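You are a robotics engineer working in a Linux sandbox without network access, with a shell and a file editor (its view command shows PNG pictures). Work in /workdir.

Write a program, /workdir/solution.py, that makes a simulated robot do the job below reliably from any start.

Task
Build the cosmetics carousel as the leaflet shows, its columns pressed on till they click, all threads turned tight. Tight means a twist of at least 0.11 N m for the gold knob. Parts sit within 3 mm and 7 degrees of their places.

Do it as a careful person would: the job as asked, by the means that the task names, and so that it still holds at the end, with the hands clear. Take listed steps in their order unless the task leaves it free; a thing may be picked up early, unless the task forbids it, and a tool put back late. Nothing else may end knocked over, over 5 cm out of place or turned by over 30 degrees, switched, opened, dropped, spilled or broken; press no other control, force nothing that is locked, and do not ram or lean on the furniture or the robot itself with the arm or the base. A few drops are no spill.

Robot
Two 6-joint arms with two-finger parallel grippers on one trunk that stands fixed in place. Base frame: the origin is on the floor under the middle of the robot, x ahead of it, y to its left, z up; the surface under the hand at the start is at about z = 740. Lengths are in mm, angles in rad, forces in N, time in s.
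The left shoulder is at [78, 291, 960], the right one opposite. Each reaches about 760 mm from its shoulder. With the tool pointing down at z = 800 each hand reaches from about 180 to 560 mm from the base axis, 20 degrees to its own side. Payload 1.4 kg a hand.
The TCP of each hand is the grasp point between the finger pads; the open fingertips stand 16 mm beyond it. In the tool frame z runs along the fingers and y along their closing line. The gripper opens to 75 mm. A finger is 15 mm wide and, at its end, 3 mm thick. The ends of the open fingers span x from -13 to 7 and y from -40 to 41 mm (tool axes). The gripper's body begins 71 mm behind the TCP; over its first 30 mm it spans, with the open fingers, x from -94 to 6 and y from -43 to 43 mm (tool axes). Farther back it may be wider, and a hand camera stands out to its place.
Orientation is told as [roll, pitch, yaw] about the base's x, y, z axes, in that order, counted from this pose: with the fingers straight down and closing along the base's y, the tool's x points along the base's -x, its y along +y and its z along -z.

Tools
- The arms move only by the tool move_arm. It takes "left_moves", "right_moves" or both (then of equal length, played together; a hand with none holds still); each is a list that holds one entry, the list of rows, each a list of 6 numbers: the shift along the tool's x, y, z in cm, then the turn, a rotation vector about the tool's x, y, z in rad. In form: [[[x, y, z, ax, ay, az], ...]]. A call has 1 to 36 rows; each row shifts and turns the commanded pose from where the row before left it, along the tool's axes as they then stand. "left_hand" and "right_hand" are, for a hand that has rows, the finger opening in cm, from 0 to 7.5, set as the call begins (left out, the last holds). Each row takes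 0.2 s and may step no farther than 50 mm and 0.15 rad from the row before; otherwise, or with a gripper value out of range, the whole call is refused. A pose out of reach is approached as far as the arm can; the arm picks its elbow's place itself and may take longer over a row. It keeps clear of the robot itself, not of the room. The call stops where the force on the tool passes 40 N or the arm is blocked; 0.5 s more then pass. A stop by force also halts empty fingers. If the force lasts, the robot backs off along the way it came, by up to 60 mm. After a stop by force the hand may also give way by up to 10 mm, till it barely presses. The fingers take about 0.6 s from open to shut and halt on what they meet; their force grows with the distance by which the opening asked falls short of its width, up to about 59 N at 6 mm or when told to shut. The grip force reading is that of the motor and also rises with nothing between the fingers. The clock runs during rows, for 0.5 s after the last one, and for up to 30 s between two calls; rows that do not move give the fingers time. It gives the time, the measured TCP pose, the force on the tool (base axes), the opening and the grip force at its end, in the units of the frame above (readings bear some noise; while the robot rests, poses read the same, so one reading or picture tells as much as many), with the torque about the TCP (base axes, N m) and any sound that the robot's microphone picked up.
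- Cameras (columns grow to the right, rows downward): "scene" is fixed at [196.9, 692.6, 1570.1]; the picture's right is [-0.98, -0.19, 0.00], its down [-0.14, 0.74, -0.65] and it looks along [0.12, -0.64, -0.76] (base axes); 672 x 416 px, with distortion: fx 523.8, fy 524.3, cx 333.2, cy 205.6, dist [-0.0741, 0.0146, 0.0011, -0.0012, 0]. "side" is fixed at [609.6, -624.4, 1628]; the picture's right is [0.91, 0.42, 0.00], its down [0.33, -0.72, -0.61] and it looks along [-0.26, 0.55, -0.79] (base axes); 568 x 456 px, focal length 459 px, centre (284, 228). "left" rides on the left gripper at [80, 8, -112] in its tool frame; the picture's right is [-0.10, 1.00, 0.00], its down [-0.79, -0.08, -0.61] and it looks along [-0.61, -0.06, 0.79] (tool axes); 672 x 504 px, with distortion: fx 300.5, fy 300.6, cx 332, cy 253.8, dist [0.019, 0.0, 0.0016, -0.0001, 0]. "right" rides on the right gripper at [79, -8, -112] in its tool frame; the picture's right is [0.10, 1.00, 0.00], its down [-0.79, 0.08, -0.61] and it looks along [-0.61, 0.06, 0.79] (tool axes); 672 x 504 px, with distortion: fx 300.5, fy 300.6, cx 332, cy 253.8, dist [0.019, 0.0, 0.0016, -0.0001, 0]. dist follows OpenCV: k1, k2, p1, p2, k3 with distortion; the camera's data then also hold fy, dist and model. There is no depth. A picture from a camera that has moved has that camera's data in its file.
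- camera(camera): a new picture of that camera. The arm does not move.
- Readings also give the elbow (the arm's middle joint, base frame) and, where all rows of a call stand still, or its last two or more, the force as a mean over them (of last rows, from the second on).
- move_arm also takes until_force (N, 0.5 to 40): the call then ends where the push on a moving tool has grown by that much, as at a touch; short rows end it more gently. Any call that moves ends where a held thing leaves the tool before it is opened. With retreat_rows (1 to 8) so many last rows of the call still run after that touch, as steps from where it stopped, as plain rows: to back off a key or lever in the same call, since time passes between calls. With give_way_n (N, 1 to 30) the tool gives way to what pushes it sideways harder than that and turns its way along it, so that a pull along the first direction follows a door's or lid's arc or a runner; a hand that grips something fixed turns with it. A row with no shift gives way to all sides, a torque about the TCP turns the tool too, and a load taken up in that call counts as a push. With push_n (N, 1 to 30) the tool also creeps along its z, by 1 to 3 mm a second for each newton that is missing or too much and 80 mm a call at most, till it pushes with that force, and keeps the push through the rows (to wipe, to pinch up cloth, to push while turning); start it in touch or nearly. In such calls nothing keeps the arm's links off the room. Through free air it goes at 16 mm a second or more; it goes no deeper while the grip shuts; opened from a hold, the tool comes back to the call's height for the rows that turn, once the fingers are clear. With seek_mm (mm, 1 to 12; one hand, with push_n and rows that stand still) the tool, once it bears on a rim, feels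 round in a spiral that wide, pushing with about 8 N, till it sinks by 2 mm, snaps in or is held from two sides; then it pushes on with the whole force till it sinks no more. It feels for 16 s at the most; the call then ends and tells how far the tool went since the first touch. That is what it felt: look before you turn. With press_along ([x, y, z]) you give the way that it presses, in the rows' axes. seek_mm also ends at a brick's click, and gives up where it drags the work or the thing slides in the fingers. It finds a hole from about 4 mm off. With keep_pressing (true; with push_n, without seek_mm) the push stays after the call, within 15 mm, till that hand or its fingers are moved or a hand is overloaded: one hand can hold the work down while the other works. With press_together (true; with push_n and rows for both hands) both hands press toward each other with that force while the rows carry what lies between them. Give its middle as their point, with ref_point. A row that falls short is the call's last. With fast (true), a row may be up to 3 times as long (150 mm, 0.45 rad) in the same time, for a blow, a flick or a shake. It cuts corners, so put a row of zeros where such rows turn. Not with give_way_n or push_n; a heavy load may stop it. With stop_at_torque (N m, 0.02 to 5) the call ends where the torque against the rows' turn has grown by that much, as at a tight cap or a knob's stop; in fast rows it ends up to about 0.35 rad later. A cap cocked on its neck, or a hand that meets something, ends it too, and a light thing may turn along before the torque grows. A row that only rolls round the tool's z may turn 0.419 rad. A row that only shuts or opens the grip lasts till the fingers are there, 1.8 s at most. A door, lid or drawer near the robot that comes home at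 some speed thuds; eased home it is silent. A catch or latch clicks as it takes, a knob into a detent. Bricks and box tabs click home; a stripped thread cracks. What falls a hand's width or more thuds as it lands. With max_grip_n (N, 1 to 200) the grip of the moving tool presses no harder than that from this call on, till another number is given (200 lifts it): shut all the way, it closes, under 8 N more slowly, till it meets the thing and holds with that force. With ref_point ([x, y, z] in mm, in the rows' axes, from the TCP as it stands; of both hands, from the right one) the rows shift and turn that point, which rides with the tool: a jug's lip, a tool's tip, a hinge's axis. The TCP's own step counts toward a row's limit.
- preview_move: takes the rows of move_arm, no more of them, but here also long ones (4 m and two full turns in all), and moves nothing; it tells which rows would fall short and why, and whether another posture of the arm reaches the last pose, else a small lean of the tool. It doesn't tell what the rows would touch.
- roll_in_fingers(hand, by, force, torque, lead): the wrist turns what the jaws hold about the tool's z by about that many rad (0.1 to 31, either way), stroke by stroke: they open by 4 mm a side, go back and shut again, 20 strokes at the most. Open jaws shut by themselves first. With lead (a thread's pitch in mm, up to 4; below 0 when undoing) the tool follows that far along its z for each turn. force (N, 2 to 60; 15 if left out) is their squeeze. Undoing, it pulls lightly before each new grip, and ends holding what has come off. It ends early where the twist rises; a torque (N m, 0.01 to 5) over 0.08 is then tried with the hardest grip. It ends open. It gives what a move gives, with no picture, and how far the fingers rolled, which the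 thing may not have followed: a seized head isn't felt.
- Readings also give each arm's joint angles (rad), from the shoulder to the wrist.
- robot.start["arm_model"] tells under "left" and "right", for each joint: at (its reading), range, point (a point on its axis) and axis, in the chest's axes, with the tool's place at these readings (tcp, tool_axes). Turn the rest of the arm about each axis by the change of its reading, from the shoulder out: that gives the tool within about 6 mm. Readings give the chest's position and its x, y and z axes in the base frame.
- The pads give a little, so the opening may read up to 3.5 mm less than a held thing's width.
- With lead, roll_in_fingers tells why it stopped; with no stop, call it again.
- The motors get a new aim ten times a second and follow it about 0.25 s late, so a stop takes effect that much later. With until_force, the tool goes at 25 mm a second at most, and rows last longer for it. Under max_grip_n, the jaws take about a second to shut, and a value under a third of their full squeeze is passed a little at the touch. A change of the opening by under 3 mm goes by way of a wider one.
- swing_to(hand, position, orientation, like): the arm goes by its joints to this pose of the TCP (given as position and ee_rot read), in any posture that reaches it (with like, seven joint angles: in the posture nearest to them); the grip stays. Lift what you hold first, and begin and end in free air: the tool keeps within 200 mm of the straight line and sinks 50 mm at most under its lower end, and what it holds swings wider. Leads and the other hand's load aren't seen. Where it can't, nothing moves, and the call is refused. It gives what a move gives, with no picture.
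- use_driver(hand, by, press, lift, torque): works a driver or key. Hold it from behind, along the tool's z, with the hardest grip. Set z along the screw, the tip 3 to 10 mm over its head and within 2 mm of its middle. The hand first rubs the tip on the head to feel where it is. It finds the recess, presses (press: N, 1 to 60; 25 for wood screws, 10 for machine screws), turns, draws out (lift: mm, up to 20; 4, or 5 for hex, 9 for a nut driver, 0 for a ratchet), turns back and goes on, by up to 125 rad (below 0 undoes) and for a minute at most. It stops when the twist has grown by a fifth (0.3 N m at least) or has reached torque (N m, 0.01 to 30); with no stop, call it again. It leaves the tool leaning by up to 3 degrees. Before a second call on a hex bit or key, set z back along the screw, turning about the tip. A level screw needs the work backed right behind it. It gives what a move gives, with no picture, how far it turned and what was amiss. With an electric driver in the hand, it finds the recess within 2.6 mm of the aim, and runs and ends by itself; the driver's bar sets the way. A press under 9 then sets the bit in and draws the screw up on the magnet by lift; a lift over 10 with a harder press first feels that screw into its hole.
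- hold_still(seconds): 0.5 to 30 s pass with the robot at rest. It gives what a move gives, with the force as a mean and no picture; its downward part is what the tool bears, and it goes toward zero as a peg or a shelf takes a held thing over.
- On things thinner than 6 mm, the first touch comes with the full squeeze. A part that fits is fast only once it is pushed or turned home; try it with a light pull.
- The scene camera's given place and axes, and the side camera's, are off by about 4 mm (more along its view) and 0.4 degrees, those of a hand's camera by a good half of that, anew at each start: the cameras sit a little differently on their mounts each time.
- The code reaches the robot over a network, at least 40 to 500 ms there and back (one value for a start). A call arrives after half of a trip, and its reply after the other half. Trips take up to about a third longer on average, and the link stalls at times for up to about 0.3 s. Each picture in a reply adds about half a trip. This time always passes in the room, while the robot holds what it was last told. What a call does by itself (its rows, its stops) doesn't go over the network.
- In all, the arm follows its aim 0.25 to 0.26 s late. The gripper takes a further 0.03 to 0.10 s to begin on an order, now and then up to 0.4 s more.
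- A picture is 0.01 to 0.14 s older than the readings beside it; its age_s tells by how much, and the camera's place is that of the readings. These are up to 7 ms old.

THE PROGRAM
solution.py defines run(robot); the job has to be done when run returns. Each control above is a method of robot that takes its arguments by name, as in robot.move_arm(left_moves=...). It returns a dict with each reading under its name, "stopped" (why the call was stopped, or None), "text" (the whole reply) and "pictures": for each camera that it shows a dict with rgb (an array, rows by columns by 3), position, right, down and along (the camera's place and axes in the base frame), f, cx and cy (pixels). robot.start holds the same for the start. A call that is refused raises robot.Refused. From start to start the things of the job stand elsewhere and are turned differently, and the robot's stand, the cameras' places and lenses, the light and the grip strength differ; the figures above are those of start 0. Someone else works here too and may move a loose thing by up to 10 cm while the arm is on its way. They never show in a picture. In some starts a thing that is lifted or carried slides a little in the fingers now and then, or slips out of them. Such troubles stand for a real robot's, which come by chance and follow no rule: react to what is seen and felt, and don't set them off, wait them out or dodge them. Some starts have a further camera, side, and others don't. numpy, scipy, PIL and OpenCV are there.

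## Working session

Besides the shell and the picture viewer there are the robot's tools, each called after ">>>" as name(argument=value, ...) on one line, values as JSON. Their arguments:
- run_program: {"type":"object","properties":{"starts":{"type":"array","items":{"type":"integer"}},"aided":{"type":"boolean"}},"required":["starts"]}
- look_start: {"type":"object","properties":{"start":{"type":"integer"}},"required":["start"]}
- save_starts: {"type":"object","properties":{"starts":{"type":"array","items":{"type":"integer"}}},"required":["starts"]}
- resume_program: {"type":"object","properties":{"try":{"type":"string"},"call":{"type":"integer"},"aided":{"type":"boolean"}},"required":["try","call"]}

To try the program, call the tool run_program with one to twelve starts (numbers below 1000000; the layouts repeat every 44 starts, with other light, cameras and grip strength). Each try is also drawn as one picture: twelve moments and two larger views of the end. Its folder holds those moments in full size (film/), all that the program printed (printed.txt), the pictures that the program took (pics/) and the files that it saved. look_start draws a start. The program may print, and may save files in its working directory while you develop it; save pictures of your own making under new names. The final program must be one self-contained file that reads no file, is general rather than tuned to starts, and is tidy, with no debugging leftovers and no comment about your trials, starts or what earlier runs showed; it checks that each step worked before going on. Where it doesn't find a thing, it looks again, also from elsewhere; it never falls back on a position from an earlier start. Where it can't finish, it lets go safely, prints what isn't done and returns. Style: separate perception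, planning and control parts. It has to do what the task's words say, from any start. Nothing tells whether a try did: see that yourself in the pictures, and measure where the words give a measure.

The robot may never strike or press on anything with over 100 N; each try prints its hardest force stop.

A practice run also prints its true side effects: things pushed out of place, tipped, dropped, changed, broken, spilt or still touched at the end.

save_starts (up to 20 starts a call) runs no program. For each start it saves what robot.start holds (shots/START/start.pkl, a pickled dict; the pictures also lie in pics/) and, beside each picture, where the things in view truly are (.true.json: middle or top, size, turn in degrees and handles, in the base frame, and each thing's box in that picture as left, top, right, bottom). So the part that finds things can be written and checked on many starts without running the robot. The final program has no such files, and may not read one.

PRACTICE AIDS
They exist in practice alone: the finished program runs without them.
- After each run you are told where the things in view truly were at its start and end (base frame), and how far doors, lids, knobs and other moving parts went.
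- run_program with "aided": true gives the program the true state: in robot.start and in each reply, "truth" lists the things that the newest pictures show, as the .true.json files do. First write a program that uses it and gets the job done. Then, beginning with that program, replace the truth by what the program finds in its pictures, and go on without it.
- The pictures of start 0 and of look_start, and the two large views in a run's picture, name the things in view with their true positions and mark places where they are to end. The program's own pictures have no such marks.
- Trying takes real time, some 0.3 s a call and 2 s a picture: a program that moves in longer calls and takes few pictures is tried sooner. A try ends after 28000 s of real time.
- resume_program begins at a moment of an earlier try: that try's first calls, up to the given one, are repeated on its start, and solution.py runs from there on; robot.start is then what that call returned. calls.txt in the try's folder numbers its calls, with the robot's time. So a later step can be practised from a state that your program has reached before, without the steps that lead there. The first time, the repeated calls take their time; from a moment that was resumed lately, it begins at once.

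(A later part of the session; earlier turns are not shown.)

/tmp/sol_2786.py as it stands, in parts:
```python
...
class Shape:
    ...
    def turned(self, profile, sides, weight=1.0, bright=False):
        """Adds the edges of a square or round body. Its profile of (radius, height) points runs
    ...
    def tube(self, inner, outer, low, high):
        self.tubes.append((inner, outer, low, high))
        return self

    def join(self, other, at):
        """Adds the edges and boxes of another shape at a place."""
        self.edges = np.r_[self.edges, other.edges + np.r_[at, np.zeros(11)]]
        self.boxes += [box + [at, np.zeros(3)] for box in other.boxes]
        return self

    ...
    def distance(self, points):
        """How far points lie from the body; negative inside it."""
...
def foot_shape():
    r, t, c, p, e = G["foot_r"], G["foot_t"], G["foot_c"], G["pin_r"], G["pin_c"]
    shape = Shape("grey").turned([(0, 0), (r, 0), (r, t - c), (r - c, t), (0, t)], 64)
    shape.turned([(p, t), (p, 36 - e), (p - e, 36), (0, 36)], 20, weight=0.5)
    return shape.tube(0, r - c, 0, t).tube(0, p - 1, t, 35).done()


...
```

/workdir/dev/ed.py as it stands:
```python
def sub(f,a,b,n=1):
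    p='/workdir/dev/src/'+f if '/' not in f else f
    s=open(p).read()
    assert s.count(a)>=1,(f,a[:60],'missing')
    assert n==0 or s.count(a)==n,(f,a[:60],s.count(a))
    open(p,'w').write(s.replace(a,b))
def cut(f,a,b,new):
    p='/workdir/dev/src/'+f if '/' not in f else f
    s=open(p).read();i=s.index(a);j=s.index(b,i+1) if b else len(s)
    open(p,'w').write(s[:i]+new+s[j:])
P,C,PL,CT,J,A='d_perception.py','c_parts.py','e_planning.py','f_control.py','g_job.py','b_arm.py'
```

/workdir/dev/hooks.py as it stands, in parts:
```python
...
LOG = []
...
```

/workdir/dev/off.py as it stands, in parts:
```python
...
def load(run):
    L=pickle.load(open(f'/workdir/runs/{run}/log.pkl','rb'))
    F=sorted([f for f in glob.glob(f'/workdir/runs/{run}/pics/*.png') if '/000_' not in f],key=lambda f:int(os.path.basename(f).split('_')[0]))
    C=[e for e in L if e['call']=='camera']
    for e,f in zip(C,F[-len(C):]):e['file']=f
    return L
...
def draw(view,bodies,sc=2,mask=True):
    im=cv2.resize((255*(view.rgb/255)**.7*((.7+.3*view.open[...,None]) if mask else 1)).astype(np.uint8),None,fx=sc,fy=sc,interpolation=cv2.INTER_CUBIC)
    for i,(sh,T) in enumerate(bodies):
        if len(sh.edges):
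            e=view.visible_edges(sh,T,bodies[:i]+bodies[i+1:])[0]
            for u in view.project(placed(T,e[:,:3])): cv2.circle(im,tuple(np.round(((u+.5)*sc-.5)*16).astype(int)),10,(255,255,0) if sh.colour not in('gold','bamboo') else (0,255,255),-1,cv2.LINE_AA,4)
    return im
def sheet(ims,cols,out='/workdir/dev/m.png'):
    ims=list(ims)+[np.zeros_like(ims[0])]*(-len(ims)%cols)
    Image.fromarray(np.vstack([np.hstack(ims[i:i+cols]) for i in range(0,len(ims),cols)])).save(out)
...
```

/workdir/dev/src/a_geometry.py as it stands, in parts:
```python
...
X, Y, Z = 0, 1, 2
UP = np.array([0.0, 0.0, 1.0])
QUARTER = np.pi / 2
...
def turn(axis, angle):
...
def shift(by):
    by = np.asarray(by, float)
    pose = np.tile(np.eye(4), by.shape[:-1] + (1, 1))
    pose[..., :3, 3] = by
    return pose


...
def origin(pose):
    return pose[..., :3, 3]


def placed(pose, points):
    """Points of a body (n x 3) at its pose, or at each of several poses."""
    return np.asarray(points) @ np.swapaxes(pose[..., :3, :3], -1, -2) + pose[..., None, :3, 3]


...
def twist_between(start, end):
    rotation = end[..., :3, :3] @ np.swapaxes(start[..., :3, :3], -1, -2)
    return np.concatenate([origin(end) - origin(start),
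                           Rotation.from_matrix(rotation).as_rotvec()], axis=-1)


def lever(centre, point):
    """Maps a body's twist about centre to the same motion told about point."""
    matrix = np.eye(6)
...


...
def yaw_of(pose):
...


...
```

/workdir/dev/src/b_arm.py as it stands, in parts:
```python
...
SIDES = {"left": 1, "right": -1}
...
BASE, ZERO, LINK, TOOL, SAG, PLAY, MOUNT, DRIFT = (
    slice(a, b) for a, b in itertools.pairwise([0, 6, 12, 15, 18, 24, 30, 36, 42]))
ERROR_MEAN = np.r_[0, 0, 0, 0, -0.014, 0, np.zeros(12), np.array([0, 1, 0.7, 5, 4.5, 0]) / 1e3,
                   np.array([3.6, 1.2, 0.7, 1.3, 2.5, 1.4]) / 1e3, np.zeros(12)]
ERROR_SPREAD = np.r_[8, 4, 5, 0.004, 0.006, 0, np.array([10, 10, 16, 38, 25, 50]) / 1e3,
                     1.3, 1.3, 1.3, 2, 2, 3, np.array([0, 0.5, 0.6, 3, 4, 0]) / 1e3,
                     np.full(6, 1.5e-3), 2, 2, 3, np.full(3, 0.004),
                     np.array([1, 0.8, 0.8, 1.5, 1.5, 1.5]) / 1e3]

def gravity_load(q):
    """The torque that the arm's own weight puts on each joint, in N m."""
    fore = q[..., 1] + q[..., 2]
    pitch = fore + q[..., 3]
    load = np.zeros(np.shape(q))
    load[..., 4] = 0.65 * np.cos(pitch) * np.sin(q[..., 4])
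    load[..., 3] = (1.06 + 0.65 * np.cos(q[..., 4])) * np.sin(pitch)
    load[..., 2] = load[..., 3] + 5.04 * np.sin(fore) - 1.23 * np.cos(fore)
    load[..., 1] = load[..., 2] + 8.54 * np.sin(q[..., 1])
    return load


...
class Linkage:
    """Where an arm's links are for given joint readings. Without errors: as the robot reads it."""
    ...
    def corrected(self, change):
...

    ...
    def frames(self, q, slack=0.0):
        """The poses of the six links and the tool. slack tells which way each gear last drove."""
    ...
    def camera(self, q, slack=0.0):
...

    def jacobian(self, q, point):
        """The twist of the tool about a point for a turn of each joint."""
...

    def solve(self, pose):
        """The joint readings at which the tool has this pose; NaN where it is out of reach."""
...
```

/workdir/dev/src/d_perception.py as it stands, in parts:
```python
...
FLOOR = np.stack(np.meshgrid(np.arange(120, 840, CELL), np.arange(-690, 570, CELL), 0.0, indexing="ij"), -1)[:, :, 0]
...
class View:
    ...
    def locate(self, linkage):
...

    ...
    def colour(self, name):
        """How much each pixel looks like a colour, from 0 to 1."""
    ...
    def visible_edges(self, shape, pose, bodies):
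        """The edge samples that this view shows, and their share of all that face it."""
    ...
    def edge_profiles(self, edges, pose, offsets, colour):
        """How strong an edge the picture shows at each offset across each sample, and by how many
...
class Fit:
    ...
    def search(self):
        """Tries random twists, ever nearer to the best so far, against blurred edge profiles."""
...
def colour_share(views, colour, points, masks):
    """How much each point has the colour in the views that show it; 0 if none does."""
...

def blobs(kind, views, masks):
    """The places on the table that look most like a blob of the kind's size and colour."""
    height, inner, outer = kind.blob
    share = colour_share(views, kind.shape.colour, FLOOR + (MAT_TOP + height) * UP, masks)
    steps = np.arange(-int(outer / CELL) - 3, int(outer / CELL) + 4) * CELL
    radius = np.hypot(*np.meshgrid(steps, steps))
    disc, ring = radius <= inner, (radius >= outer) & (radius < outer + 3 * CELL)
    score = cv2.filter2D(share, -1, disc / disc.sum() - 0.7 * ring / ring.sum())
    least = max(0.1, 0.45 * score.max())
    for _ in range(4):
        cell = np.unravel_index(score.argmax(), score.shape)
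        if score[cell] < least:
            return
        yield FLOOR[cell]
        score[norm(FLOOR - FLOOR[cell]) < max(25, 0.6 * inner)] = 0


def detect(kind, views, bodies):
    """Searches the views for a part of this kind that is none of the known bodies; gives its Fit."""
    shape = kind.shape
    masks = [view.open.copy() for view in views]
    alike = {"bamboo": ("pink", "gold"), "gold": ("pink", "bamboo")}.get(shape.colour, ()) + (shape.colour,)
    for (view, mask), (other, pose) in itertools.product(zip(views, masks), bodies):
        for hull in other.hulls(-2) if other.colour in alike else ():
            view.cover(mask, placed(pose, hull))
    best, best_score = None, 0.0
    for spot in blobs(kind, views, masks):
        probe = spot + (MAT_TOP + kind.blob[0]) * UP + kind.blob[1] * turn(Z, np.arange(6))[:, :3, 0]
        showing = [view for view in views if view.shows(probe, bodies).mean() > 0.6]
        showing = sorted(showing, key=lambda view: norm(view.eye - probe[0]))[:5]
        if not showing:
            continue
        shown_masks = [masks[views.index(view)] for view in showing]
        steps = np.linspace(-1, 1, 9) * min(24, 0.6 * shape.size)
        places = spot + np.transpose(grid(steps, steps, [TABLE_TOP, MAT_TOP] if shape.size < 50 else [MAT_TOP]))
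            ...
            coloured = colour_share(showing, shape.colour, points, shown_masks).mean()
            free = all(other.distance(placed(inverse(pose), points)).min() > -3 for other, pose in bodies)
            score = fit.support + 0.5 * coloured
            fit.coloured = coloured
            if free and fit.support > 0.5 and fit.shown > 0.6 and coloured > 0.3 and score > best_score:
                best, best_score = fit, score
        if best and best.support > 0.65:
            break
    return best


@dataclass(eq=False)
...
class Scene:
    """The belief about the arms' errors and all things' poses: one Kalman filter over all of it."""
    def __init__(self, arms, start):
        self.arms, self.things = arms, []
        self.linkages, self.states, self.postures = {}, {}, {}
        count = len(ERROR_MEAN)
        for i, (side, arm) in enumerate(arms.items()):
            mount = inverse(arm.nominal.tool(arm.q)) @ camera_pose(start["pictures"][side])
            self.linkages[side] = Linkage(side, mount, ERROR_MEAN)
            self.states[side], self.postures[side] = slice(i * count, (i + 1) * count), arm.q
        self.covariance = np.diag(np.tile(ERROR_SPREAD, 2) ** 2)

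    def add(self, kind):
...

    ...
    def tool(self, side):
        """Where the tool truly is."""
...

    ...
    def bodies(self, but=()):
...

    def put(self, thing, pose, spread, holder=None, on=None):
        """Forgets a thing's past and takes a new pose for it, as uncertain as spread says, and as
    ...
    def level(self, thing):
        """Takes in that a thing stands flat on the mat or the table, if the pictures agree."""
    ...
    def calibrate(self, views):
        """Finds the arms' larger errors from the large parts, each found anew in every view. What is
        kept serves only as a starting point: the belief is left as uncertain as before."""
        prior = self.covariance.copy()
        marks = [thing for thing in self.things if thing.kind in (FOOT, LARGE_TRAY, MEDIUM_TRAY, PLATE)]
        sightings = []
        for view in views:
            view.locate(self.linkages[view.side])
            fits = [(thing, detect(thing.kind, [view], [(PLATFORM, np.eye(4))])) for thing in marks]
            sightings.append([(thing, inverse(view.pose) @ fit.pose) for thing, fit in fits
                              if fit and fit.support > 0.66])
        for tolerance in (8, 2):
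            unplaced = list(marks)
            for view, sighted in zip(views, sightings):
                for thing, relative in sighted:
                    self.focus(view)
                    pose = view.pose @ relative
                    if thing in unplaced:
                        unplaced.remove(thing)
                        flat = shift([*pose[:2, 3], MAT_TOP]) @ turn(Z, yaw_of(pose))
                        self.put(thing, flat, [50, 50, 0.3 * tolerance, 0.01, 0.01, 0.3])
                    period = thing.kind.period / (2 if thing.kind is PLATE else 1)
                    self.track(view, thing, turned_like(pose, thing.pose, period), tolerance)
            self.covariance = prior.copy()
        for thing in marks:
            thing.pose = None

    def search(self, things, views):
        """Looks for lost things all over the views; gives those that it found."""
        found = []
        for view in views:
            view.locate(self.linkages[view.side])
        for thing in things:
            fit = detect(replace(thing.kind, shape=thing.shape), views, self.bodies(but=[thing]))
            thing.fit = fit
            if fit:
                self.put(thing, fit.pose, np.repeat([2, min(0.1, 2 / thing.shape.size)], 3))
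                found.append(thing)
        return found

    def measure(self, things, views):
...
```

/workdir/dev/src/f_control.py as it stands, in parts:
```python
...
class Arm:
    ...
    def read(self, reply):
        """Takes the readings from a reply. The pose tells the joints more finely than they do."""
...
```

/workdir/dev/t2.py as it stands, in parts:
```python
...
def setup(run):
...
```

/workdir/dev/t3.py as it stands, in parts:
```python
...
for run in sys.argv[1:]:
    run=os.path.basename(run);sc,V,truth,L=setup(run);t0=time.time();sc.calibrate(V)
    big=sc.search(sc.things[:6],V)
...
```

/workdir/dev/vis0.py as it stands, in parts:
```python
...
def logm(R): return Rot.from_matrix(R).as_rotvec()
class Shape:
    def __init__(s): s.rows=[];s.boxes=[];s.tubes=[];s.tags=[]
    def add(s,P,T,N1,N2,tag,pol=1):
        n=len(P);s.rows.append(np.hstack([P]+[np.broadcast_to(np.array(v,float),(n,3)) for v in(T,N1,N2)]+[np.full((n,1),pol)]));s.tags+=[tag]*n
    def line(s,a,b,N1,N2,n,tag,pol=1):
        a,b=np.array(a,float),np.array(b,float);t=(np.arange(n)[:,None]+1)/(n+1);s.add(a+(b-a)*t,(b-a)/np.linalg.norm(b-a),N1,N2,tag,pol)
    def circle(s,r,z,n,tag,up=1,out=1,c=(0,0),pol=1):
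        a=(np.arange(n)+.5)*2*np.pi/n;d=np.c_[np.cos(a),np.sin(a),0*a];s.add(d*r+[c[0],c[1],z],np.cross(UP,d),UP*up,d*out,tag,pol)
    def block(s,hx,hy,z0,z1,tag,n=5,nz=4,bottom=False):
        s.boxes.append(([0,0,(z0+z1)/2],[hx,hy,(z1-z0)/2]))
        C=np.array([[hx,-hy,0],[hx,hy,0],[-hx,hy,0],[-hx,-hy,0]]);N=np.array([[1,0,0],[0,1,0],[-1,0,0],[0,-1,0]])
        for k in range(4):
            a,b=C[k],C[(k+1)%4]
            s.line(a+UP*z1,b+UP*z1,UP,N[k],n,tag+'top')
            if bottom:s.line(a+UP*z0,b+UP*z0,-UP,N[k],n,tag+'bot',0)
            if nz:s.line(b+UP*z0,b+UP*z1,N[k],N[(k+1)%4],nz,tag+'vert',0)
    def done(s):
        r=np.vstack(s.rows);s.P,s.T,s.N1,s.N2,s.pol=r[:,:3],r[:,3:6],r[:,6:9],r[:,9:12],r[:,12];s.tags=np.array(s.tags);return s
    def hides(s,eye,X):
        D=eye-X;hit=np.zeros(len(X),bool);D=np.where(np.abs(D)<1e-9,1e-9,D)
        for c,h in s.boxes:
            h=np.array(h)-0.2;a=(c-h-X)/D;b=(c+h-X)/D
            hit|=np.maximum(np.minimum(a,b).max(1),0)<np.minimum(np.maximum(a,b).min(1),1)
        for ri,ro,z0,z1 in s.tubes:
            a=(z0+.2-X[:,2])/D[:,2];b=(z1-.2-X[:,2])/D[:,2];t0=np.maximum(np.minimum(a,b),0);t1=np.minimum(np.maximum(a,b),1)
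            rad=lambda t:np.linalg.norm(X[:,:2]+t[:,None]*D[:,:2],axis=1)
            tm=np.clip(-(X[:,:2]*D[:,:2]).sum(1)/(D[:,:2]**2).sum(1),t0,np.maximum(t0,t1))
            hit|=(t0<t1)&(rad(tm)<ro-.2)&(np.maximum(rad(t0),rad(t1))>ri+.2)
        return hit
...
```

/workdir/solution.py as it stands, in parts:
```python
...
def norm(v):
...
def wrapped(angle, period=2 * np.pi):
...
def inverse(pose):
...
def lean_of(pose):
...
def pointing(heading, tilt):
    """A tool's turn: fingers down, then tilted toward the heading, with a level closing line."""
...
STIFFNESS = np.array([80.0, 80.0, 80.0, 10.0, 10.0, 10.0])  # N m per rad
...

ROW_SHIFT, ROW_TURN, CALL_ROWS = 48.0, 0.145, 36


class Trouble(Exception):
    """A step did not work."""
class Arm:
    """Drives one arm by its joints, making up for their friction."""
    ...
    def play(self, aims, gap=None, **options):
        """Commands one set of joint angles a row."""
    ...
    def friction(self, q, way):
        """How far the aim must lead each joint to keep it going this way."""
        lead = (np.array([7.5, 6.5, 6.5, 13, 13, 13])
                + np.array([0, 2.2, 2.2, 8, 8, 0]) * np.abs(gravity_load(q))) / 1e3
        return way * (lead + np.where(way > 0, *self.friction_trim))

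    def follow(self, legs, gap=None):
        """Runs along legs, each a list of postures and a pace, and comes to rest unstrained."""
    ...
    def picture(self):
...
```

View /workdir/start0/pics/000_side.png

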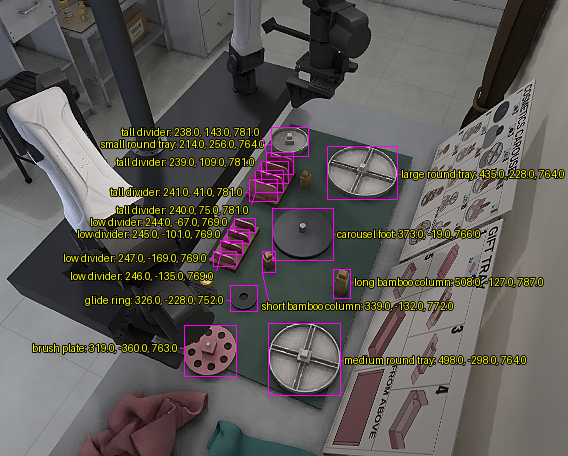

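```bash
cd /workdir/dev; cp src/c_parts.py /tmp/c_parts_G.py; cp src/c_parts.py c_parts_G.txt; cat > /tmp/e.py <<'EOF'
exec(open('/workdir/dev/ed.py').read())
cut(C,'G = dict(','\n\nclass Shape','G = dict(f0=2.0, f1=6.5, f2=20.0, f3=-9.0, f4=-50.0, f5=11.5)\n')
sub(C,'RACK_FLOOR = 4.0','RACK_FLOOR = 3.6')
cut(C,'def foot_shape','def fingers_shape','''def foot_shape():
    shape = Shape("grey").turned([(0, 0), (71.85, 0), (71.85, 10.1), (70.15, 11.8), (0, 11.8)], 64)
    shape.turned([(7.9, 12), (7.9, 34.2), (6.1, 36), (0, 36)], 20, weight=0.5)
    return shape.tube(0, 70.2, 0, 11.8).tube(0, 6.9, 11.8, 35).done()


def ring_shape():
    shape = Shape("black").turned([(9.3, 0), (29, 0), (29, 7.5), (28.5, 8), (9.3, 8)], 48)
    shape.turned([(29, 8), (9.4, 8), (9.4, 0)], 20, weight=0.4)
    return shape.tube(9.8, 28.5, 0, 8).done()


def add_peg(shape, low):
    shape.turned([(7, low), (7, low + 12), (5, low + 14), (0, low + 14)], 4,
                 weight=0.3 if shape.colour == "white" else 0.7)
    return shape.box(6.6, 6.6, low, low + 12.6)


def tray_shape(radius, grooves):
    inner = radius - 2.85
    shape = Shape("white").turned([(radius, 0.7), (radius, 14.9), (inner, 14.9), (inner, 3)], 64, bright=True)
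    shape.turned([(0, 0.7), (radius - 0.2, 0.7), (radius - 0.2, 2)], 64, weight=0.4)
    shape.tube(0, radius - 0.2, 0, 3).tube(inner, radius - 0.2, 0, 14.9)
    shape.turned([(12, 14 if grooves else 3), (12, 18.9), (0, 18.9)], 4, bright=True).box(12, 12, 3, 19)
    if grooves:
        shape.box(inner - 1, 5.4, 3, 14.7).box(5.4, inner - 1, 3, 14.7)
        for side in (1, -1):
            for y, facing, weight in ((5.5 * side, side, 0.7), (2.6 * side, -side, 0.2)):
                shape.line([14, y, 14.7], [radius - 5, y, 14.7], UP, [0, facing, 0], 6, weight,
                           bright=True, copies=4)
    return add_peg(shape, 19).done()


def plate_shape():
    shape = Shape("pink").turned([(52.1, 0.6), (52.1, 4.45), (0, 4.45)], 56).tube(0, 52, 0, 4.4)
    shape.turned([(0, 0.6), (51.9, 0.6), (51.9, 2)], 56, weight=0.5)
    shape.turned([(12, 4.45), (12, 19), (0, 19)], 4, weight=0.5).box(12, 12, 4, 19)
    shape.turned([(2.9, 19), (2.9, 30.3), (2.2, 31), (0, 31)], 16, weight=0.4).tube(0, 2.6, 19, 30.6)
    hole = Shape().turned([(9, 4.45), (7.7, 4.45), (7.7, 0)], 10, weight=0.3)
    for pose in turn(Z, (np.arange(8) + 0.5) * np.pi / 4):
        shape.join(hole, 36 * pose[:3, 0])
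    return shape.done()


def column_shape(height):
    shape = Shape("bamboo").turned([(0, 0), (10.9, 0), (10.9, height), (0, height)], 4)
    shape.turned([(7.5, 5), (7.5, 0), (10.9, 0)], 4, weight=0.6)
    return add_peg(shape.box(11, 11, 0, height), height).done()


def knob_shape():
    head = [(10.3 + 3.1 * np.cos(a), 14.4 + 3.7 * np.sin(a)) for a in np.linspace(-QUARTER, 0, 4)]
    head += [(10.3 + 3.1 * np.cos(a), 22.8 + 2.1 * np.sin(a)) for a in np.linspace(0, QUARTER, 4)]
    shape = Shape("gold").turned([(7.5, 10.7), *head, (0, 24.9)], 40)
    shape.turned([(3.5, 5), (3.5, 0), (7.5, 0), (7.5, 10.7)], 24, weight=0.8)
    return shape.tube(0, 7.5, 0, 10.7).tube(0, 12.2, 12.2, 24).done()


def divider_shape(half_length, height):
    flat, side_height = half_length - 10, height - 10
    shape = Shape("pink").box(half_length, 2, 0, height - 7).box(half_length - 7, 2, side_height, height)
    shape.line([-flat, 2, height], [flat, 2, height], UP, [0, 1, 0], 8, 1.5, copies=2)
    shape.line([-half_length, 2, 0], [half_length, 2, 0], -UP, [0, 1, 0], 8, copies=2)
    shape.line([half_length, -2, 0], [half_length, 2, 0], -UP, [1, 0, 0], 2, 0.7, copies=2)
    for y in (2, -2):
        shape.line([half_length, y, 0], [half_length, y, side_height], [1, 0, 0], [0, y, 0], 6, copies=2)
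        for pose in shift([flat, y, side_height]) @ turn(Y, [0.3, 0.8, 1.3]):
            shape.line(*placed(pose, [[-1, 0, 10], [1, 0, 10]]), pose[:3, 2], [0, y, 0], 1, 0.2, copies=2)
    return shape.done()


def rack_shape(divider, slots=RACK_SLOTS):
    """A rack with dividers standing in the given slots."""
    x, y, height = divider.corners[:, 0].max() + 6.1, 68, 14.2
    shape = Shape("pink").box(x, y, 0, height)
    for z, face, weight in ((height, UP, 1.5), (0, -UP, 0.5)):
        shape.line([x, -y, z], [x, y, z], face, [1, 0, 0], 12, weight, copies=2)
        shape.line([-x, y, z], [x, y, z], face, [0, 1, 0], 8, weight, copies=2)
    for slot in slots:
        shape.join(divider, np.array([0, slot, RACK_FLOOR]))
    shape.done()
    shape.inside = shape.inside[shape.inside[:, 2] > height + 4]
    return shape


''')
sub(C,'divider_shape(36.5, 58)','divider_shape(36.5, 57.7)');sub(C,'divider_shape(26.5, 34)','divider_shape(26.5, 33.7)')
EOF
python3 /tmp/e.py
cat > cal6.py <<'EOF'
exec(open('/workdir/dev/off.py').read())
D=pickle.load(open('/tmp/ba.pkl','rb'));pickle.dump(D,open('/workdir/dev/ba.pkl','wb'))
groups={}
for d in D:groups.setdefault((d['run'],d['side']),[]).append(d)
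N=36
def extra(lk,q,slack,kind):
    c=origin(lk.camera(q,slack));J=lk.jacobian(q,c);g=gravity_load(q)
    if kind=='gback':return J[:,1:5]*np.tanh(g[1:5]/.08)*.01
    if kind=='gain':return J*(q-[0,.4,1.8,.8,0,0])*.01
    if kind=='sin':return np.c_[J*np.sin(q),J*np.cos(q)]*.01
    if kind=='sin2':return np.c_[J*np.sin(2*q),J*np.cos(2*q)]*.005
    if kind=='tw':
        F=lk.frames(q,slack);return np.array([np.r_[np.cross(F[j][:3,a],c-origin(F[j])),F[j][:3,a]]*.005 for j,aa in enumerate([(0,),(0,2),(0,2),(2,),(1,),(0,1)]) for a in aa]).T
    return np.zeros((6,0))
def test(kind=None,spread=ERROR_SPREAD[:N],mean=ERROR_MEAN[:N],verbose=False,dr=1.):
    E=[];Xs=[];ll=0
    for key,O in groups.items():
        x=np.r_[mean,np.zeros(6)];ne=extra(Linkage(key[1],O[0]['mount']),O[0]['q'],0,kind).shape[1]
        for it in range(3):
            lk=Linkage(key[1],O[0]['mount'],x);A=[];B=[];Cn=[];Ps=[]
            for o in O:
                c0=lk.camera(o['q'],o['slack']);a=np.array([twist_between(c0,lk.corrected(s).camera(o['q'],o['slack']))/1e-5 for s in 1e-5*np.eye(42)]).T
                B.append(twist_between(c0,o['T'])+a[:,:N]@(x[:N]-mean));A.append(np.c_[a[:,:N]*spread,extra(lk,o['q'],o['slack'],kind)])
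                d=a[:,N:]*ERROR_SPREAD[N:]*dr;Cn.append(np.linalg.inv(o['H']+1e-6*np.eye(6))+d@d.T);Ps.append(lever(origin(c0),origin(lk.tool(o['q']))))
            import scipy.linalg as sl
            AA,BB,CC=np.vstack(A),np.concatenate(B),sl.block_diag(*Cn);S=AA@AA.T+CC;Si=np.linalg.inv(S);y=AA.T@Si@BB;x[:N]=mean+spread*y[:N]
        ll+=-.5*(min(BB@Si@BB,120)+np.linalg.slogdet(S)[1]);Xs.append(np.r_[x[:N],y[N:]]);r=Si@BB
        if verbose:print(key[0][9:],key[1][0],round(BB@Si@BB),end=' ')
        for i in range(len(O)):s=slice(6*i,6*i+6);E.append(Ps[i]@np.linalg.solve(Si[s,s],r[s]))
    E=np.array(E)*[1,1,1,1e3,1e3,1e3];print(kind,round(ll),'LOO',(1.48*np.median(np.abs(E),0)).round(2));return np.array(Xs)
Xs=test(verbose=True)
for n,s in dict(BASE=BASE,ZERO=ZERO,LINK=LINK,TOOL=TOOL,SAG=SAG,PLAY=PLAY,MOUNT=MOUNT).items():
    k=np.where(ERROR_SPREAD[s]<.1,1e3,1);print(n,(Xs[:,s].mean(0)*k).round(1),(Xs[:,s].std(0)*k).round(1))
for k in('gback','gain','sin','sin2','tw'):X=test(k);print('   ',X[:,N:].mean(0).round(1),X[:,N:].std(0).round(1))
test(dr=.3);test(dr=2)
EOF
OMP_NUM_THREADS=1 python3 cal6.py
```

```text
0 l 34 0 r 16 10 l 104 10 r 128 13 l 25 13 r 31 16 l 18 16 r 13 20 l 29 20 r 40 21 l 15 21 r 18 26 l 25 26 r 18 3 l 19 3 r 14 37 l 24 37 r 34 38 l 37 38 r 30 39 l 22 39 r 19 5 l 23 5 r 18 None 1664 LOO [0.69 0.88 0.48 2.45 3.52 2.02]
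BASE [ -1.7   0.9  -1.7  -0.3 -14.8   0. ] [11.2  2.3  2.4  2.7  6.1  0. ]
ZERO [ 1.1  3.9 -2.  -5.5  7.2  2.3] [ 5.9  5.7 10.9 38.2 18.5 45.5]
LINK [-0.3  0.3 -0.2] [0.5 0.9 0.3]
TOOL [-0.1 -0.2 -0.6] [1.2 0.7 1. ]
SAG [0.  0.9 0.7 5.6 4.9 0. ] [0.  0.2 0.1 0.8 0.4 0. ]
PLAY [1.7 0.8 0.8 1.5 1.6 0.6] [0.6 0.6 0.4 0.7 0.4 0.7]
MOUNT [-0.1 -0.2 -0.6 -0.5 -2.   0.1] [1.2 0.7 1.  2.8 1.9 0.5]
gback 1593 LOO [0.7  1.   0.48 3.05 4.04 1.97]
    [ 0.3 -0.1  0.1  0.1] [0.3 0.4 0.1 0.2]Traceback (most recent call last):
  File "/workdir/dev/cal6.py", line 34, in <module>
    for k in('gback','gain','sin','sin2','tw'):X=test(k);print('   ',X[:,N:].mean(0).round(1),X[:,N:].std(0).round(1))
                                                 ~~~~^^^
  File "/workdir/dev/cal6.py", line 18, in test
    x=np.r_[mean,np.zeros(6)];ne=extra(Linkage(key[1],O[0]['mount']),O[0]['q'],0,kind).shape[1]
                                 ~~~~~^^^^^^^^^^^^^^^^^^^^^^^^^^^^^^^^^^^^^^^^^^^^^^^^
  File "/workdir/dev/cal6.py", line 7, in extra
    c=origin(lk.camera(q,slack));J=lk.jacobian(q,c);g=gravity_load(q)
             ~~~~~~~~~^^^^^^^^^
  File "/tmp/sol_2979.py", line 190, in camera
    return self.tool(q, slack) @ twisted(self.mount, self.errors[MOUNT])
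           ~~~~~~~~~^^^^^^^^^^
  File "/tmp/sol_2979.py", line 187, in tool
    return self.frames(q, slack)[-1]
           ~~~~~~~~~~~^^^^^^^^^^
  File "/tmp/sol_2979.py", line 183, in frames
    rise(self.wrist) @ turn(X, q[4]), turn(Z, q[5]), shift(self.hand)]
                       ~~~~^^^^^^^^^
  File "/tmp/sol_2979.py", line 44, in turn
    pose[..., i, i] = pose[..., j, j] = np.cos(angle)
    ~~~~^^^^^^^^^^^
IndexError: arrays used as indices must be of integer (or boolean) type
```

```bash
cd /workdir/dev; sed -i 's/X=test(k);print(.   .,X\[:,N:\].mean(0).round(1),X\[:,N:\].std(0).round(1))/W=test(k)/' cal6.py
cat > /tmp/e.py <<'EOF'
exec(open('/workdir/dev/ed.py').read())
cut(A,'ERROR_MEAN =','\n\ndef gravity_load','''ERROR_MEAN = np.r_[0, 0, 0, 0, -0.014, 0, np.zeros(12), np.array([0, 0.8, 0.7, 6, 5.5, 0]) / 1e3,
                   np.array([1.2, 0.8, 0.8, 1.3, 1.2, 0.8]) / 1e3, np.zeros(12)]
ERROR_SPREAD = np.r_[11, 4, 4, 0.004, 0.007, 0, np.array([10, 10, 14, 40, 25, 50]) / 1e3,
                     1.2, 1.2, 1.2, 2, 2, 3, np.array([0, 0.4, 0.4, 2, 3, 0]) / 1e3,
                     np.full(6, 0.8e-3), 2, 2, 3, np.full(3, 0.005),
                     np.array([1, 0.8, 0.8, 1.5, 1.5, 1.5]) / 1e3]
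''')
EOF
python3 /tmp/e.py; OMP_NUM_THREADS=1 python3 cal6.py &
(export OMP_NUM_THREADS=1; python3 t3.py ../runs/011_start{0,3,5,13}); wait
```

```text
0 l 32 0 r 15 10 l 100 10 r 132 13 l 25 13 r 30 16 l 15 16 r 12 20 l 23 20 r 36 21 l 14 21 r 13 26 l 21 26 r 16 3 l 15 3 r 12 37 l 21 37 r 26 38 l 34 38 r 28 39 l 21 39 r 16 5 l 20 5 r 13 None 1744 LOO [0.64 0.74 0.46 2.14 3.55 1.87]
BASE [ -1.6   0.9  -1.4  -0.3 -15.3   0. ] [11.3  2.3  2.1  2.6  6.3  0. ]
ZERO [ 1.1  5.3 -1.1 -6.7  7.1  2.3] [ 5.8  6.   9.7 39.1 18.5 45.3]
LINK [-0.3  0.2 -0.2] [0.5 0.9 0.3]
TOOL [-0.1 -0.2 -0.6] [1.2 0.7 1. ]
SAG [0.  0.8 0.7 6.3 5.8 0. ] [0.  0.1 0.  0.5 0.2 0. ]
PLAY [1.4 0.7 0.8 1.3 1.2 0.6] [0.5 0.4 0.2 0.4 0.2 0.4]
MOUNT [-0.1 -0.2 -0.6 -0.3 -1.9  0.2] [1.2 0.7 1.  3.  2.  0.7]
gback 1668 LOO [0.64 0.71 0.45 2.64 4.25 1.87]
gain 1664 LOO [0.56 0.84 0.41 2.27 3.91 2.13]
sin 1651 LOO [0.62 0.91 0.4  2.27 3.8  2.18]
sin2 1654 LOO [0.6  0.8  0.42 2.24 3.95 2.48]
tw 1712 LOO [0.62 0.69 0.44 2.34 3.58 2.12]
None 1701 LOO [0.73 0.7  0.43 2.3  3.66 1.9 ]
None 1614 LOO [0.66 0.75 0.49 2.37 3.46 1.71]
0 27 f .64 e4|lt .83 e5|mt .82 e3|bp .90 e3|rotd MISSING|rold MISSING|st .73 e5|gr .83 e3|lc .74 e4|sc .77 e4|sc .68|gk .75 L7
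3 26 f .74 e7|lt .84 e6|mt .80 e7|bp .84 e8 Y45|rotd MISSING|rold MISSING|st .67 e5 L9|gr .78 e7|lc .66 e6|sc .81 e6|sc .73|gk .76
5 27 f .79 e4|lt .85 e4|mt .82 e4|bp .93 e4|rotd MISSING|rold MISSING|st .81 e4 L7|gr .81 e4|lc .82 e4 L60|sc .77|sc .77 e5|gk .82 L6
13 22 f .68 e6|lt .80 e6|mt .80 e6|bp .81 e7|rotd MISSING|rold .61|st .83 e7|gr .71 e6|lc .76 e6|sc .70 L85|sc .63 e6|gk .63 L5
```

```bash
cd /workdir/dev; cat > t5.py <<'EOF'
__name__='x';exec(open('/workdir/dev/t2.py').read())
run=sys.argv[1];sc,V,truth,L=setup(run);S=pickle.load(open(f'/tmp/{run}.sur','rb'))
for s in SIDES:sc.linkages[s]=Linkage(s,sc.linkages[s].mount,S['err'][s])
for t,p in zip(sc.things,S['poses']):t.pose=p
for v in V:v.locate(sc.linkages[v.side])
ims=[]
oF=Fit.__init__
def nF(s,*a):
    oF(s,*a);print('  fit',origin(s.guess),np.degrees(yaw_of(s.guess)).round(),'->',origin(s.pose),np.degrees(yaw_of(s.pose)).round(),round(s.support,2),round(s.shown,2))
Fit.__init__=nF
for t in sc.things[4:6]:
    n=t.kind.name[8:-1];print(n,np.mean([x['centre'] for x in truth if x['name']==n],0))
    B=[(x.shape,x.pose) for x in sc.things[:4]]+[(PLATFORM,np.eye(4))]
    f=detect(t.kind,V,B);print(f and (f.support,f.coloured))
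sheet([draw(v,sc.bodies(),1)[:366] for v in V[:4]],2)
EOF
python3 t5.py 011_start0 | awk 'NR%2==1 || !/fit/' | head -50
```

```text
tall divider [239.5  92.  781. ]
  fit [ 647.32 -190.77  747.69] 152.0 -> [ 645.44 -187.12  745.61] 149.0 0.17 1.0
  fit [ 650.13 -197.42  750.83] 158.0 -> [ 651.43 -199.56  752.5 ] 157.0 0.13 1.0
  fit [ 642.86 -217.3   744.91] 174.0 -> [ 644.4  -216.95  743.64] 176.0 0.13 1.0
  fit [ 646.49 -191.35  747.95] 152.0 -> [ 647.28 -190.14  747.53] 152.0 0.14 1.0
  fit [ 641.92 -214.59  744.12] 2.0 -> [ 642.76 -215.05  743.51] 2.0 0.15 1.0
  fit [ 643.89 -213.06  752.95] 26.0 -> [ 644.14 -213.12  757.27] 31.0 0.11 1.0
  fit [ 646.56 -195.78  749.76] 138.0 -> [ 647.8  -196.03  750.36] 140.0 0.14 1.0
  fit [ 640.59 -197.94  744.52] 39.0 -> [ 638.21 -198.18  743.71] 41.0 0.16 1.0
  fit [ 263.12 -524.9   742.54] 174.0 -> [ 261.53 -525.08  738.49] 175.0 0.29 1.0
  fit [ 262.46 -530.29  741.59] 174.0 -> [ 261.68 -533.61  741.5 ] 174.0 0.27 1.0
  fit [ 267.54 -533.43  739.22] 168.0 -> [ 266.73 -532.13  739.28] 170.0 0.26 1.0
  fit [ 279.77 -519.87  743.74] 129.0 -> [ 280.08 -519.57  744.97] 128.0 0.2 0.99
  fit [ 292.07 -513.15  745.43] 28.0 -> [ 293.02 -514.51  744.66] 32.0 0.22 1.0
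  fit [ 298.62 -520.78  742.15] 17.0 -> [ 301.1  -521.17  741.42] 20.0 0.22 1.0
  fit [ 288.9  -518.68  743.1 ] 15.0 -> [ 284.51 -518.83  743.64] 13.0 0.23 1.0
  fit [ 280.86 -509.36  748.12] 128.0 -> [ 281.99 -509.55  748.43] 129.0 0.23 1.0
  fit [ 629.74 -346.55  743.81] 176.0 -> [ 629.43 -346.65  744.  ] 177.0 0.22 0.89
  fit [ 638.26 -361.78  762.42] -1.0 -> [ 637.26 -361.52  763.75] -2.0 0.25 0.79
  fit [ 633.26 -361.81  751.97] 14.0 -> [ 633.68 -361.93  751.66] 15.0 0.13 0.88
  fit [ 625.7  -359.31  752.3 ] 21.0 -> [ 624.53 -358.44  753.57] 19.0 0.14 0.88
  fit [ 628.3  -394.78  746.41] 69.0 -> [ 627.79 -395.36  747.44] 69.0 0.24 0.99
  fit [ 619.85 -392.7   751.81] 79.0 -> [ 619.01 -392.96  752.61] 80.0 0.23 0.94
  fit [ 635.26 -369.58  749.02] 34.0 -> [ 634.42 -370.82  751.31] 36.0 0.11 0.89
  fit [ 626.68 -399.64  750.5 ] 160.0 -> [ 627.23 -401.59  750.23] 160.0 0.2 0.93
  fit [ 280.76 -534.7   747.14] 168.0 -> [ 280.35 -533.91  747.89] 166.0 0.23 1.0
  fit [ 288.97 -536.02  742.56] 159.0 -> [ 291.01 -536.92  742.18] 157.0 0.2 1.0
  fit [ 281.72 -536.33  741.43] 153.0 -> [ 281.25 -536.24  740.48] 154.0 0.2 1.0
  fit [ 285.35 -535.81  741.43] 141.0 -> [ 284.87 -535.89  741.2 ] 141.0 0.19 1.0
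  fit [ 293.48 -526.43  740.  ] 31.0 -> [ 296.   -526.04  739.2 ] 33.0 0.23 1.0
  fit [ 279.09 -524.72  742.08] 6.0 -> [ 276.86 -524.37  742.16] 7.0 0.27 1.0
  fit [ 291.65 -525.01  741.18] 32.0 -> [ 293.19 -522.38  741.76] 33.0 0.21 1.0
  fit [ 284.37 -530.43  739.52] 22.0 -> [ 284.26 -529.69  739.76] 23.0 0.23 1.0
None
low divider [ 245.5 -118.   769. ]
  fit [ 649.04 -207.37  748.26] 140.0 -> [ 648.12 -205.93  748.7 ] 140.0 0.16 1.0
  fit [ 652.03 -208.52  747.46] 142.0 -> [ 652.72 -208.05  747.72] 142.0 0.15 1.0
  fit [ 665.39 -219.31  744.92] 158.0 -> [ 666.3  -219.57  742.93] 162.0 0.15 1.0
  fit [ 655.07 -195.04  750.51] 158.0 -> [ 654.36 -193.35  750.58] 157.0 0.15 1.0
  fit [ 648.85 -206.44  746.35] 133.0 -> [ 649.23 -206.27  748.01] 139.0 0.15 1.0
  fit [ 666.34 -178.    753.42] -9.0 -> [ 666.34 -178.6   754.21] -14.0 0.16 1.0
  fit [ 651.69 -202.33  741.73] 119.0 -> [ 651.92 -202.46  741.69] 118.0 0.13 1.0
  fit [ 668.99 -181.42  752.7 ] 9.0 -> [ 667.03 -179.99  753.61] 7.0 0.14 1.0
  fit [ 296.93 -543.72  740.3 ] 91.0 -> [ 297.53 -546.18  738.75] 89.0 0.19 1.0
  fit [ 291.7  -544.05  746.9 ] 89.0 -> [ 293.86 -544.41  746.61] 83.0 0.22 1.0
  fit [ 294.05 -533.68  741.49] 153.0 -> [ 291.65 -533.51  742.57] 148.0 0.24 1.0
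  fit [ 299.52 -540.06  744.21] 63.0 -> [ 298.89 -542.05  743.2 ] 59.0 0.28 1.0
  fit [ 298.96 -537.67  744.91] 57.0 -> [ 300.3  -535.65  745.12] 55.0 0.28 1.0
  fit [ 307.04 -539.55  736.78] 157.0 -> [ 309.38 -540.59  738.06] 157.0 0.21 1.0
  fit [ 280.19 -540.9   745.12] 86.0 -> [ 280.25 -540.22  744.65] 89.0 0.21 1.0
```

```bash
cd /workdir/dev; cat > t6.py <<'EOF'
__name__='x';exec(open('/workdir/dev/t2.py').read())
ims=[]
for run in sorted(glob.glob('../runs/011*')):
    run=os.path.basename(run);sc,V,truth,L=setup(run);S=pickle.load(open(f'/tmp/{run}.sur','rb'))
    for s in SIDES:sc.linkages[s]=Linkage(s,sc.linkages[s].mount,S['err'][s])
    for v in V:v.locate(sc.linkages[v.side])
    M=[v.open for v in V];P=FLOOR+MAT_TOP*UP
    g=colour_share(V,'green',P,M);p=colour_share(V,'pink',P+25*UP,M);b=colour_share(V,'bamboo',P+14*UP,M)
    m=cv2.morphologyEx((g>.45).astype(np.uint8),cv2.MORPH_OPEN,np.ones((4,4)))
    r=cv2.minAreaRect(FLOOR[m>0][:,:2].astype(np.float32));f=[t for t in truth if 'foot' in t['name']][0]
    print(run[9:],np.round(r[0]),np.round(r[1]),round(r[2],1),np.round(np.array(f['centre'][:2])-r[0]))
    ims.append((255*np.dstack([p,g,b]))[::-1,::-1].astype(np.uint8))
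sheet(ims,3)
EOF
python3 t6.py
```

```text
0 [379. -15.] [357. 718.] 1.6 [-6. -4.]
10 [ 422. -204.] [723. 358.] 89.5 [-8.  4.]
13 [ 462. -128.] [717. 354.] 90.0 [ 3. -2.]
16 [ 424. -120.] [359. 722.] 1.9 [-1.  1.]
20 [ 457. -205.] [721. 358.] 89.4 [1. 5.]
21 [424. -26.] [717. 357.] 90.0 [70.  6.]
26 [519.  22.] [717. 354.] 90.0 [-4. -2.]
3 [362. -77.] [718. 357.] 89.6 [ 3. -3.]
37 [495. -24.] [720. 354.] 90.0 [-24.  -3.]
38 [510. -30.] [720. 356.] 89.5 [73. 15.]
39 [ 522. -101.] [358. 720.] 1.2 [-5. -3.]
5 [470. -22.] [719. 356.] 89.2 [ 3. 53.]
```

```bash
cd /workdir/dev; cat > /tmp/e.py <<'EOF'
exec(open('/workdir/dev/ed.py').read())
sub(CT,'''        lead = (np.array([7.5, 6.5, 6.5, 13, 13, 13])
                + np.array([0, 2.2, 2.2, 8, 8, 0]) * np.abs(gravity_load(q))) / 1e3''','''        lead = FRICTION + LOAD_FRICTION * np.abs(gravity_load(q))''')
sub(CT,'CALL_ROWS = 48.0, 0.145, 36\n','''CALL_ROWS = 48.0, 0.145, 36
FRICTION = np.array([9.7, 5.9, 8.0, 15, 16.5, 17.5]) / 1e3  # how far a moving joint trails its aim
LOAD_FRICTION = np.array([0, 1.63, 1.8, 4, 4, 0]) / 1e3  # and how much more for each N m that it bears
''')
sub(P,'''def blobs(kind, views, masks):
    """The places on the table that look most like a blob of the kind's size and colour."""
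    height, inner, outer = kind.blob
    share = colour_share(views, kind.shape.colour, FLOOR + (MAT_TOP + height) * UP, masks)
''','''def find_mat(views):
    """The mat as a body, or None."""
    green = colour_share(views, "green", FLOOR + MAT_TOP * UP, [view.open for view in views])
    mask = cv2.morphologyEx((green > 0.45).astype(np.uint8), cv2.MORPH_OPEN, np.ones((4, 4)))
    if mask.sum() < 1000:
        return None
    patches = cv2.connectedComponents(cv2.dilate(mask, np.ones((9, 9))))[1] * mask
    points = FLOOR[patches == np.bincount(patches[patches > 0]).argmax()]
    yaw = wrapped(np.radians(cv2.minAreaRect(points[:, :2].astype(np.float32))[2]), QUARTER)
    points = placed(turn(Z, -yaw), points)
    low, high = points.min(axis=0), points.max(axis=0)
    return Shape().box(*(high - low)[:2] / 2 + 1, 0, MAT_TOP).done(), turn(Z, yaw) @ shift((low + high) / 2)


def blobs(kind, views, masks, mat):
    """The places on and round the mat that look most like a blob of the kind's size and colour."""
    height, inner, outer = kind.blob
    share = colour_share(views, kind.shape.colour, FLOOR + (MAT_TOP + height) * UP, masks)
    off_mat = mat[0].distance(placed(inverse(mat[1]), FLOOR + TABLE_TOP * UP))
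''')
sub(P,'''    least = max(0.1, 0.45 * score.max())
''','''    score *= np.interp(off_mat, [10, 60, 150, 200], [1, 0.35, 0.3, 0])
    least = max(0.07, 0.45 * score.max())
''')
sub(P,'def detect(kind, views, bodies):','''def hub_turned(kind, pose, views, bodies):
    """The pose of a round part, turned so that its square hub lies on the strongest edges."""
    hub = Shape(kind.shape.colour).join(kind.shape, np.zeros(3))
    hub.edges = hub.edges[norm(hub.edges[:, :2]) < 18]

    def strength(turned):
        total, weight = 0.0, 1e-9
        for view in views:
            edges = view.visible_edges(hub, turned, bodies)[0]
            if len(edges):
                profiles = view.edge_profiles(edges, turned, np.array([-0.5, 0, 0.5]), hub.colour)[0]
                total += np.tanh(profiles.max(axis=1) / 0.07) @ edges[:, 12]
                weight += edges[:, 12].sum()
        return total / weight

    return max(pose @ turn(Z, np.radians(np.arange(-45, 45, 45 if kind is PLATE else 3))), key=strength)


def detect(kind, views, bodies, mat):''')
sub(P,'for spot in blobs(kind, views, masks):','for spot in blobs(kind, views, masks, mat):')
sub(P,'''            break
    return best
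''','''            break
    return best
''')
sub(P,'self.arms, self.things = arms, []','self.arms, self.things, self.mat = arms, [], None')
sub(P,'detect(thing.kind, [view], [(PLATFORM, np.eye(4))]))','detect(thing.kind, [view], [(PLATFORM, np.eye(4))], self.mat))')
sub(P,'''            fit = detect(replace(thing.kind, shape=thing.shape), views, self.bodies(but=[thing]))
            thing.fit = fit
            if fit:
                self.put(thing, fit.pose, np''','''            bodies = self.bodies(but=[thing])
            fit = detect(replace(thing.kind, shape=thing.shape), views, bodies, self.mat)
            thing.fit = fit
            if fit:
                pose = hub_turned(thing.kind, fit.pose, fit.views, bodies) if thing.kind in (PLATE, SMALL_TRAY) else fit.pose
                self.put(thing, pose, np''')
sub('/workdir/dev/t3.py','t0=time.time();sc.calibrate(V)','t0=time.time();sc.mat=find_mat(V);sc.calibrate(V);[v.locate(sc.linkages[v.side]) for v in V];sc.mat=find_mat(V)')
EOF
python3 /tmp/e.py; export OMP_NUM_THREADS=1; ls -d ../runs/011* | xargs -P2 -n6 python3 t3.py
cat > e6.py <<'EOF'
def run(robot):
    arms={s:Arm(robot,s) for s in SIDES}
    def post(a,r,az,z,h,t):
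        s=-SIDES[a.side];return a.nominal.solve(shift([60+r*np.cos(az),-s*300+s*r*np.sin(az),z])@pointing(s*(az+h),t))
    P=[(280,-.25,990,0,-.08),(330,.2,980,-.6,.1),(250,.5,980,.3,-.2),(330,.85,990,-.5,0),(420,.55,980,.5,.25),(420,0,970,-.3,.25)]
    sc=Scene(arms,robot.start);V=[]
    for k in (FOOT,LARGE_TRAY,MEDIUM_TRAY,PLATE,TALL_RACK,LOW_RACK,SMALL_TRAY,RING,LONG_COLUMN,SHORT_COLUMN,SHORT_COLUMN,KNOB):sc.add(k)
    for a in arms.values(): a.follow([([post(a,270,-.3,1030,0,0.15)],.8)],gap=0)
    for a in arms.values():
        for p in P:
            a.follow([([post(a,*p)],.8)]);V.append(sc.view(a.side,a.picture()))
        a.follow([([post(a,270,-.3,1030,0,0.15)],.8)])
    sc.mat=find_mat(V);sc.calibrate(V);big=sc.search(sc.things[:6],V)
    for t in big:sc.level(t)
    sc.measure(big,V);small=sc.search([t for t in sc.things if t.pose is None],V);sc.measure(small,V)
    a=arms['right'];foot=sc.things[0];c=origin(foot.pose);az=np.arctan2(c[1]+300,c[0]-60);spot=c+UP*11.8-35*np.array([np.cos(az),np.sin(az),0])
    def look(tag):
        v=sc.view('right',a.picture());sc.measure([t for t in sc.things if t.pose is not None],[v]);T=inverse(foot.pose)@sc.tool('right')
        LOG[-1].update(tag=tag,T=sc.tool('right'),foot=foot.pose);print(tag,'tcp over foot',round(T[2,3]-11.8,2),'lean',round(lean_of(T@turn(Y,np.pi)),3),foot.seen,a.force)
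    def to(h,t,pace,gap=None):a.follow([([sc.linkages['right'].solve(shift(spot+h*UP)@pointing(az,t))],pace)],gap)
    def push(F,n=4):
        J=a.nominal.jacobian(a.q,origin(a.nominal.tool(a.q)));tau=J[:3].T@F/1000;aim=q0+tau/STIFFNESS
        a.play([*np.linspace(a.aim,aim,n+1)[1:],aim,aim,aim]);LOG[-1].update(tag='push',F=F,q0=q0.copy())
    for t in(0,.6):
        to(90,t,.7,0);look('high');to(30,t,.4);look('hover')
        if t==0:
            for g in(75,40,20,0):a.play([a.q]*3,g);look('gap')
            for rows in(1,2,4):
              for amp in(16,19,22,25,28,32):
                for s in(1,1,-1,-1):
                    q0=a.q.copy();d=np.r_[0,0,0,1,1,1]*s*amp/1000;a.play([q0+d]*rows+[q0]);LOG[-1].update(tag='pulse',q0=q0,d=d,rows=rows)
            to(90,t,.7,0);to(30,t,.4);look('hover')
        to(9,t,.15);look('touch');q0=a.q.copy()
        for F in([0,0,-8],[0,0,-15],[4,0,-15],[-4,0,-15],[0,5,-15],[0,-5,-15],[0,0,-22]):
            push(np.array(F));print(F,a.force,(a.q-q0)*1e3)
            if not any(F[:2]):look('press')
        a.play(np.linspace(a.aim,a.q,5)[1:]);look('relaxed')
    to(90,t,.5)
EOF
cat src/*.py e6.py hooks.py > ../solution.py
```

```text
26 20 f .72|lt .71|mt .62|bp .87|rotd .72|rold .78|st .75|gr .73|lc .78|sc .75|sc .70|gk .75 L4
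3 21 f .72 e7|lt .84 e6|mt .80 e7|bp .83 e8|rotd .77 e6|rold .77 e7|st .75 e6 L9|gr .81 e7|lc .71 e6|sc .82 e6|sc .76|gk .78
37 25 f .63 e19|lt .75 e18|mt .82 e19|bp .87 e19|rotd .60 e18|rold .78 e18|st .63 e17|gr .78 e19|lc .68 e18|sc .62 L75|sc .50 e19 L76|gk MISSING
38 25 f .77 e9|lt .56 e8|mt .74 e11|bp .90 e11|rotd .68 e8|rold .72 e10|st .71 e8|gr .78 e10|lc .68 e9|sc .76|sc .57 e10 L83|gk .64 L23
39 25 f .75|lt .80 e2|mt .67 e2|bp .89|rotd .78|rold .79|st .83|gr .79|lc .83|sc .70 e2 L89|sc .71 L79|gk MISSING
5 24 f .79 e4|lt .85 e4|mt .82 e4|bp .93 e3|rotd .80 e3|rold .81 e3|st .74 e4 L7|gr .76 e4|lc .81 e4 L60|sc .68|sc .76 e4|gk .79 L6
0 19 f .71 e4|lt .83 e5|mt .82 e3|bp .90 e3|rotd .79 e4|rold .74 e4|st .74 e4|gr .84 e3|lc .76 e6 L4|sc .72|sc .78 e4|gk .74 L7
10 25 f .66 e7|lt .85 e8|mt .57 e8|bp .69 e10|rotd .73 e5|rold .69 e5|st .72 e7|gr .75 e7|lc .64 e8 L53|sc .68 e8|sc .64|gk .62 L3
13 22 f .68 e6|lt .80 e6|mt .80 e6|bp .81 e7|rotd .65 e7|rold .65 e7|st .83 e7|gr .71 e6|lc .78 e6|sc .69 L85|sc .72 e6|gk .62 L5
16 24 f .74 e6|lt .80 e6|mt .77 e6|bp .89 e6|rotd .72 e6|rold .74 e6|st .75 e5|gr .83 e6|lc .79 e6|sc .73|sc .58 e7 L88|gk .86 L27
20 40 f .72 e9|lt .60 e12|mt .64 e9|bp .61 e6|rotd .67 e7|rold .64 e5|st MISSING|gr .72 e11 L16|lc .52 L112|sc .75 e10|sc MISSING|gk .68 L5
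21 24 f .74 e5|lt .82 e5|mt .89 e6|bp .92 e6|rotd .80 e5|rold .74 e5|st .72 e5|gr .81 e6|lc .81 e6|sc .82|sc .77 e6 L91|gk .80
```

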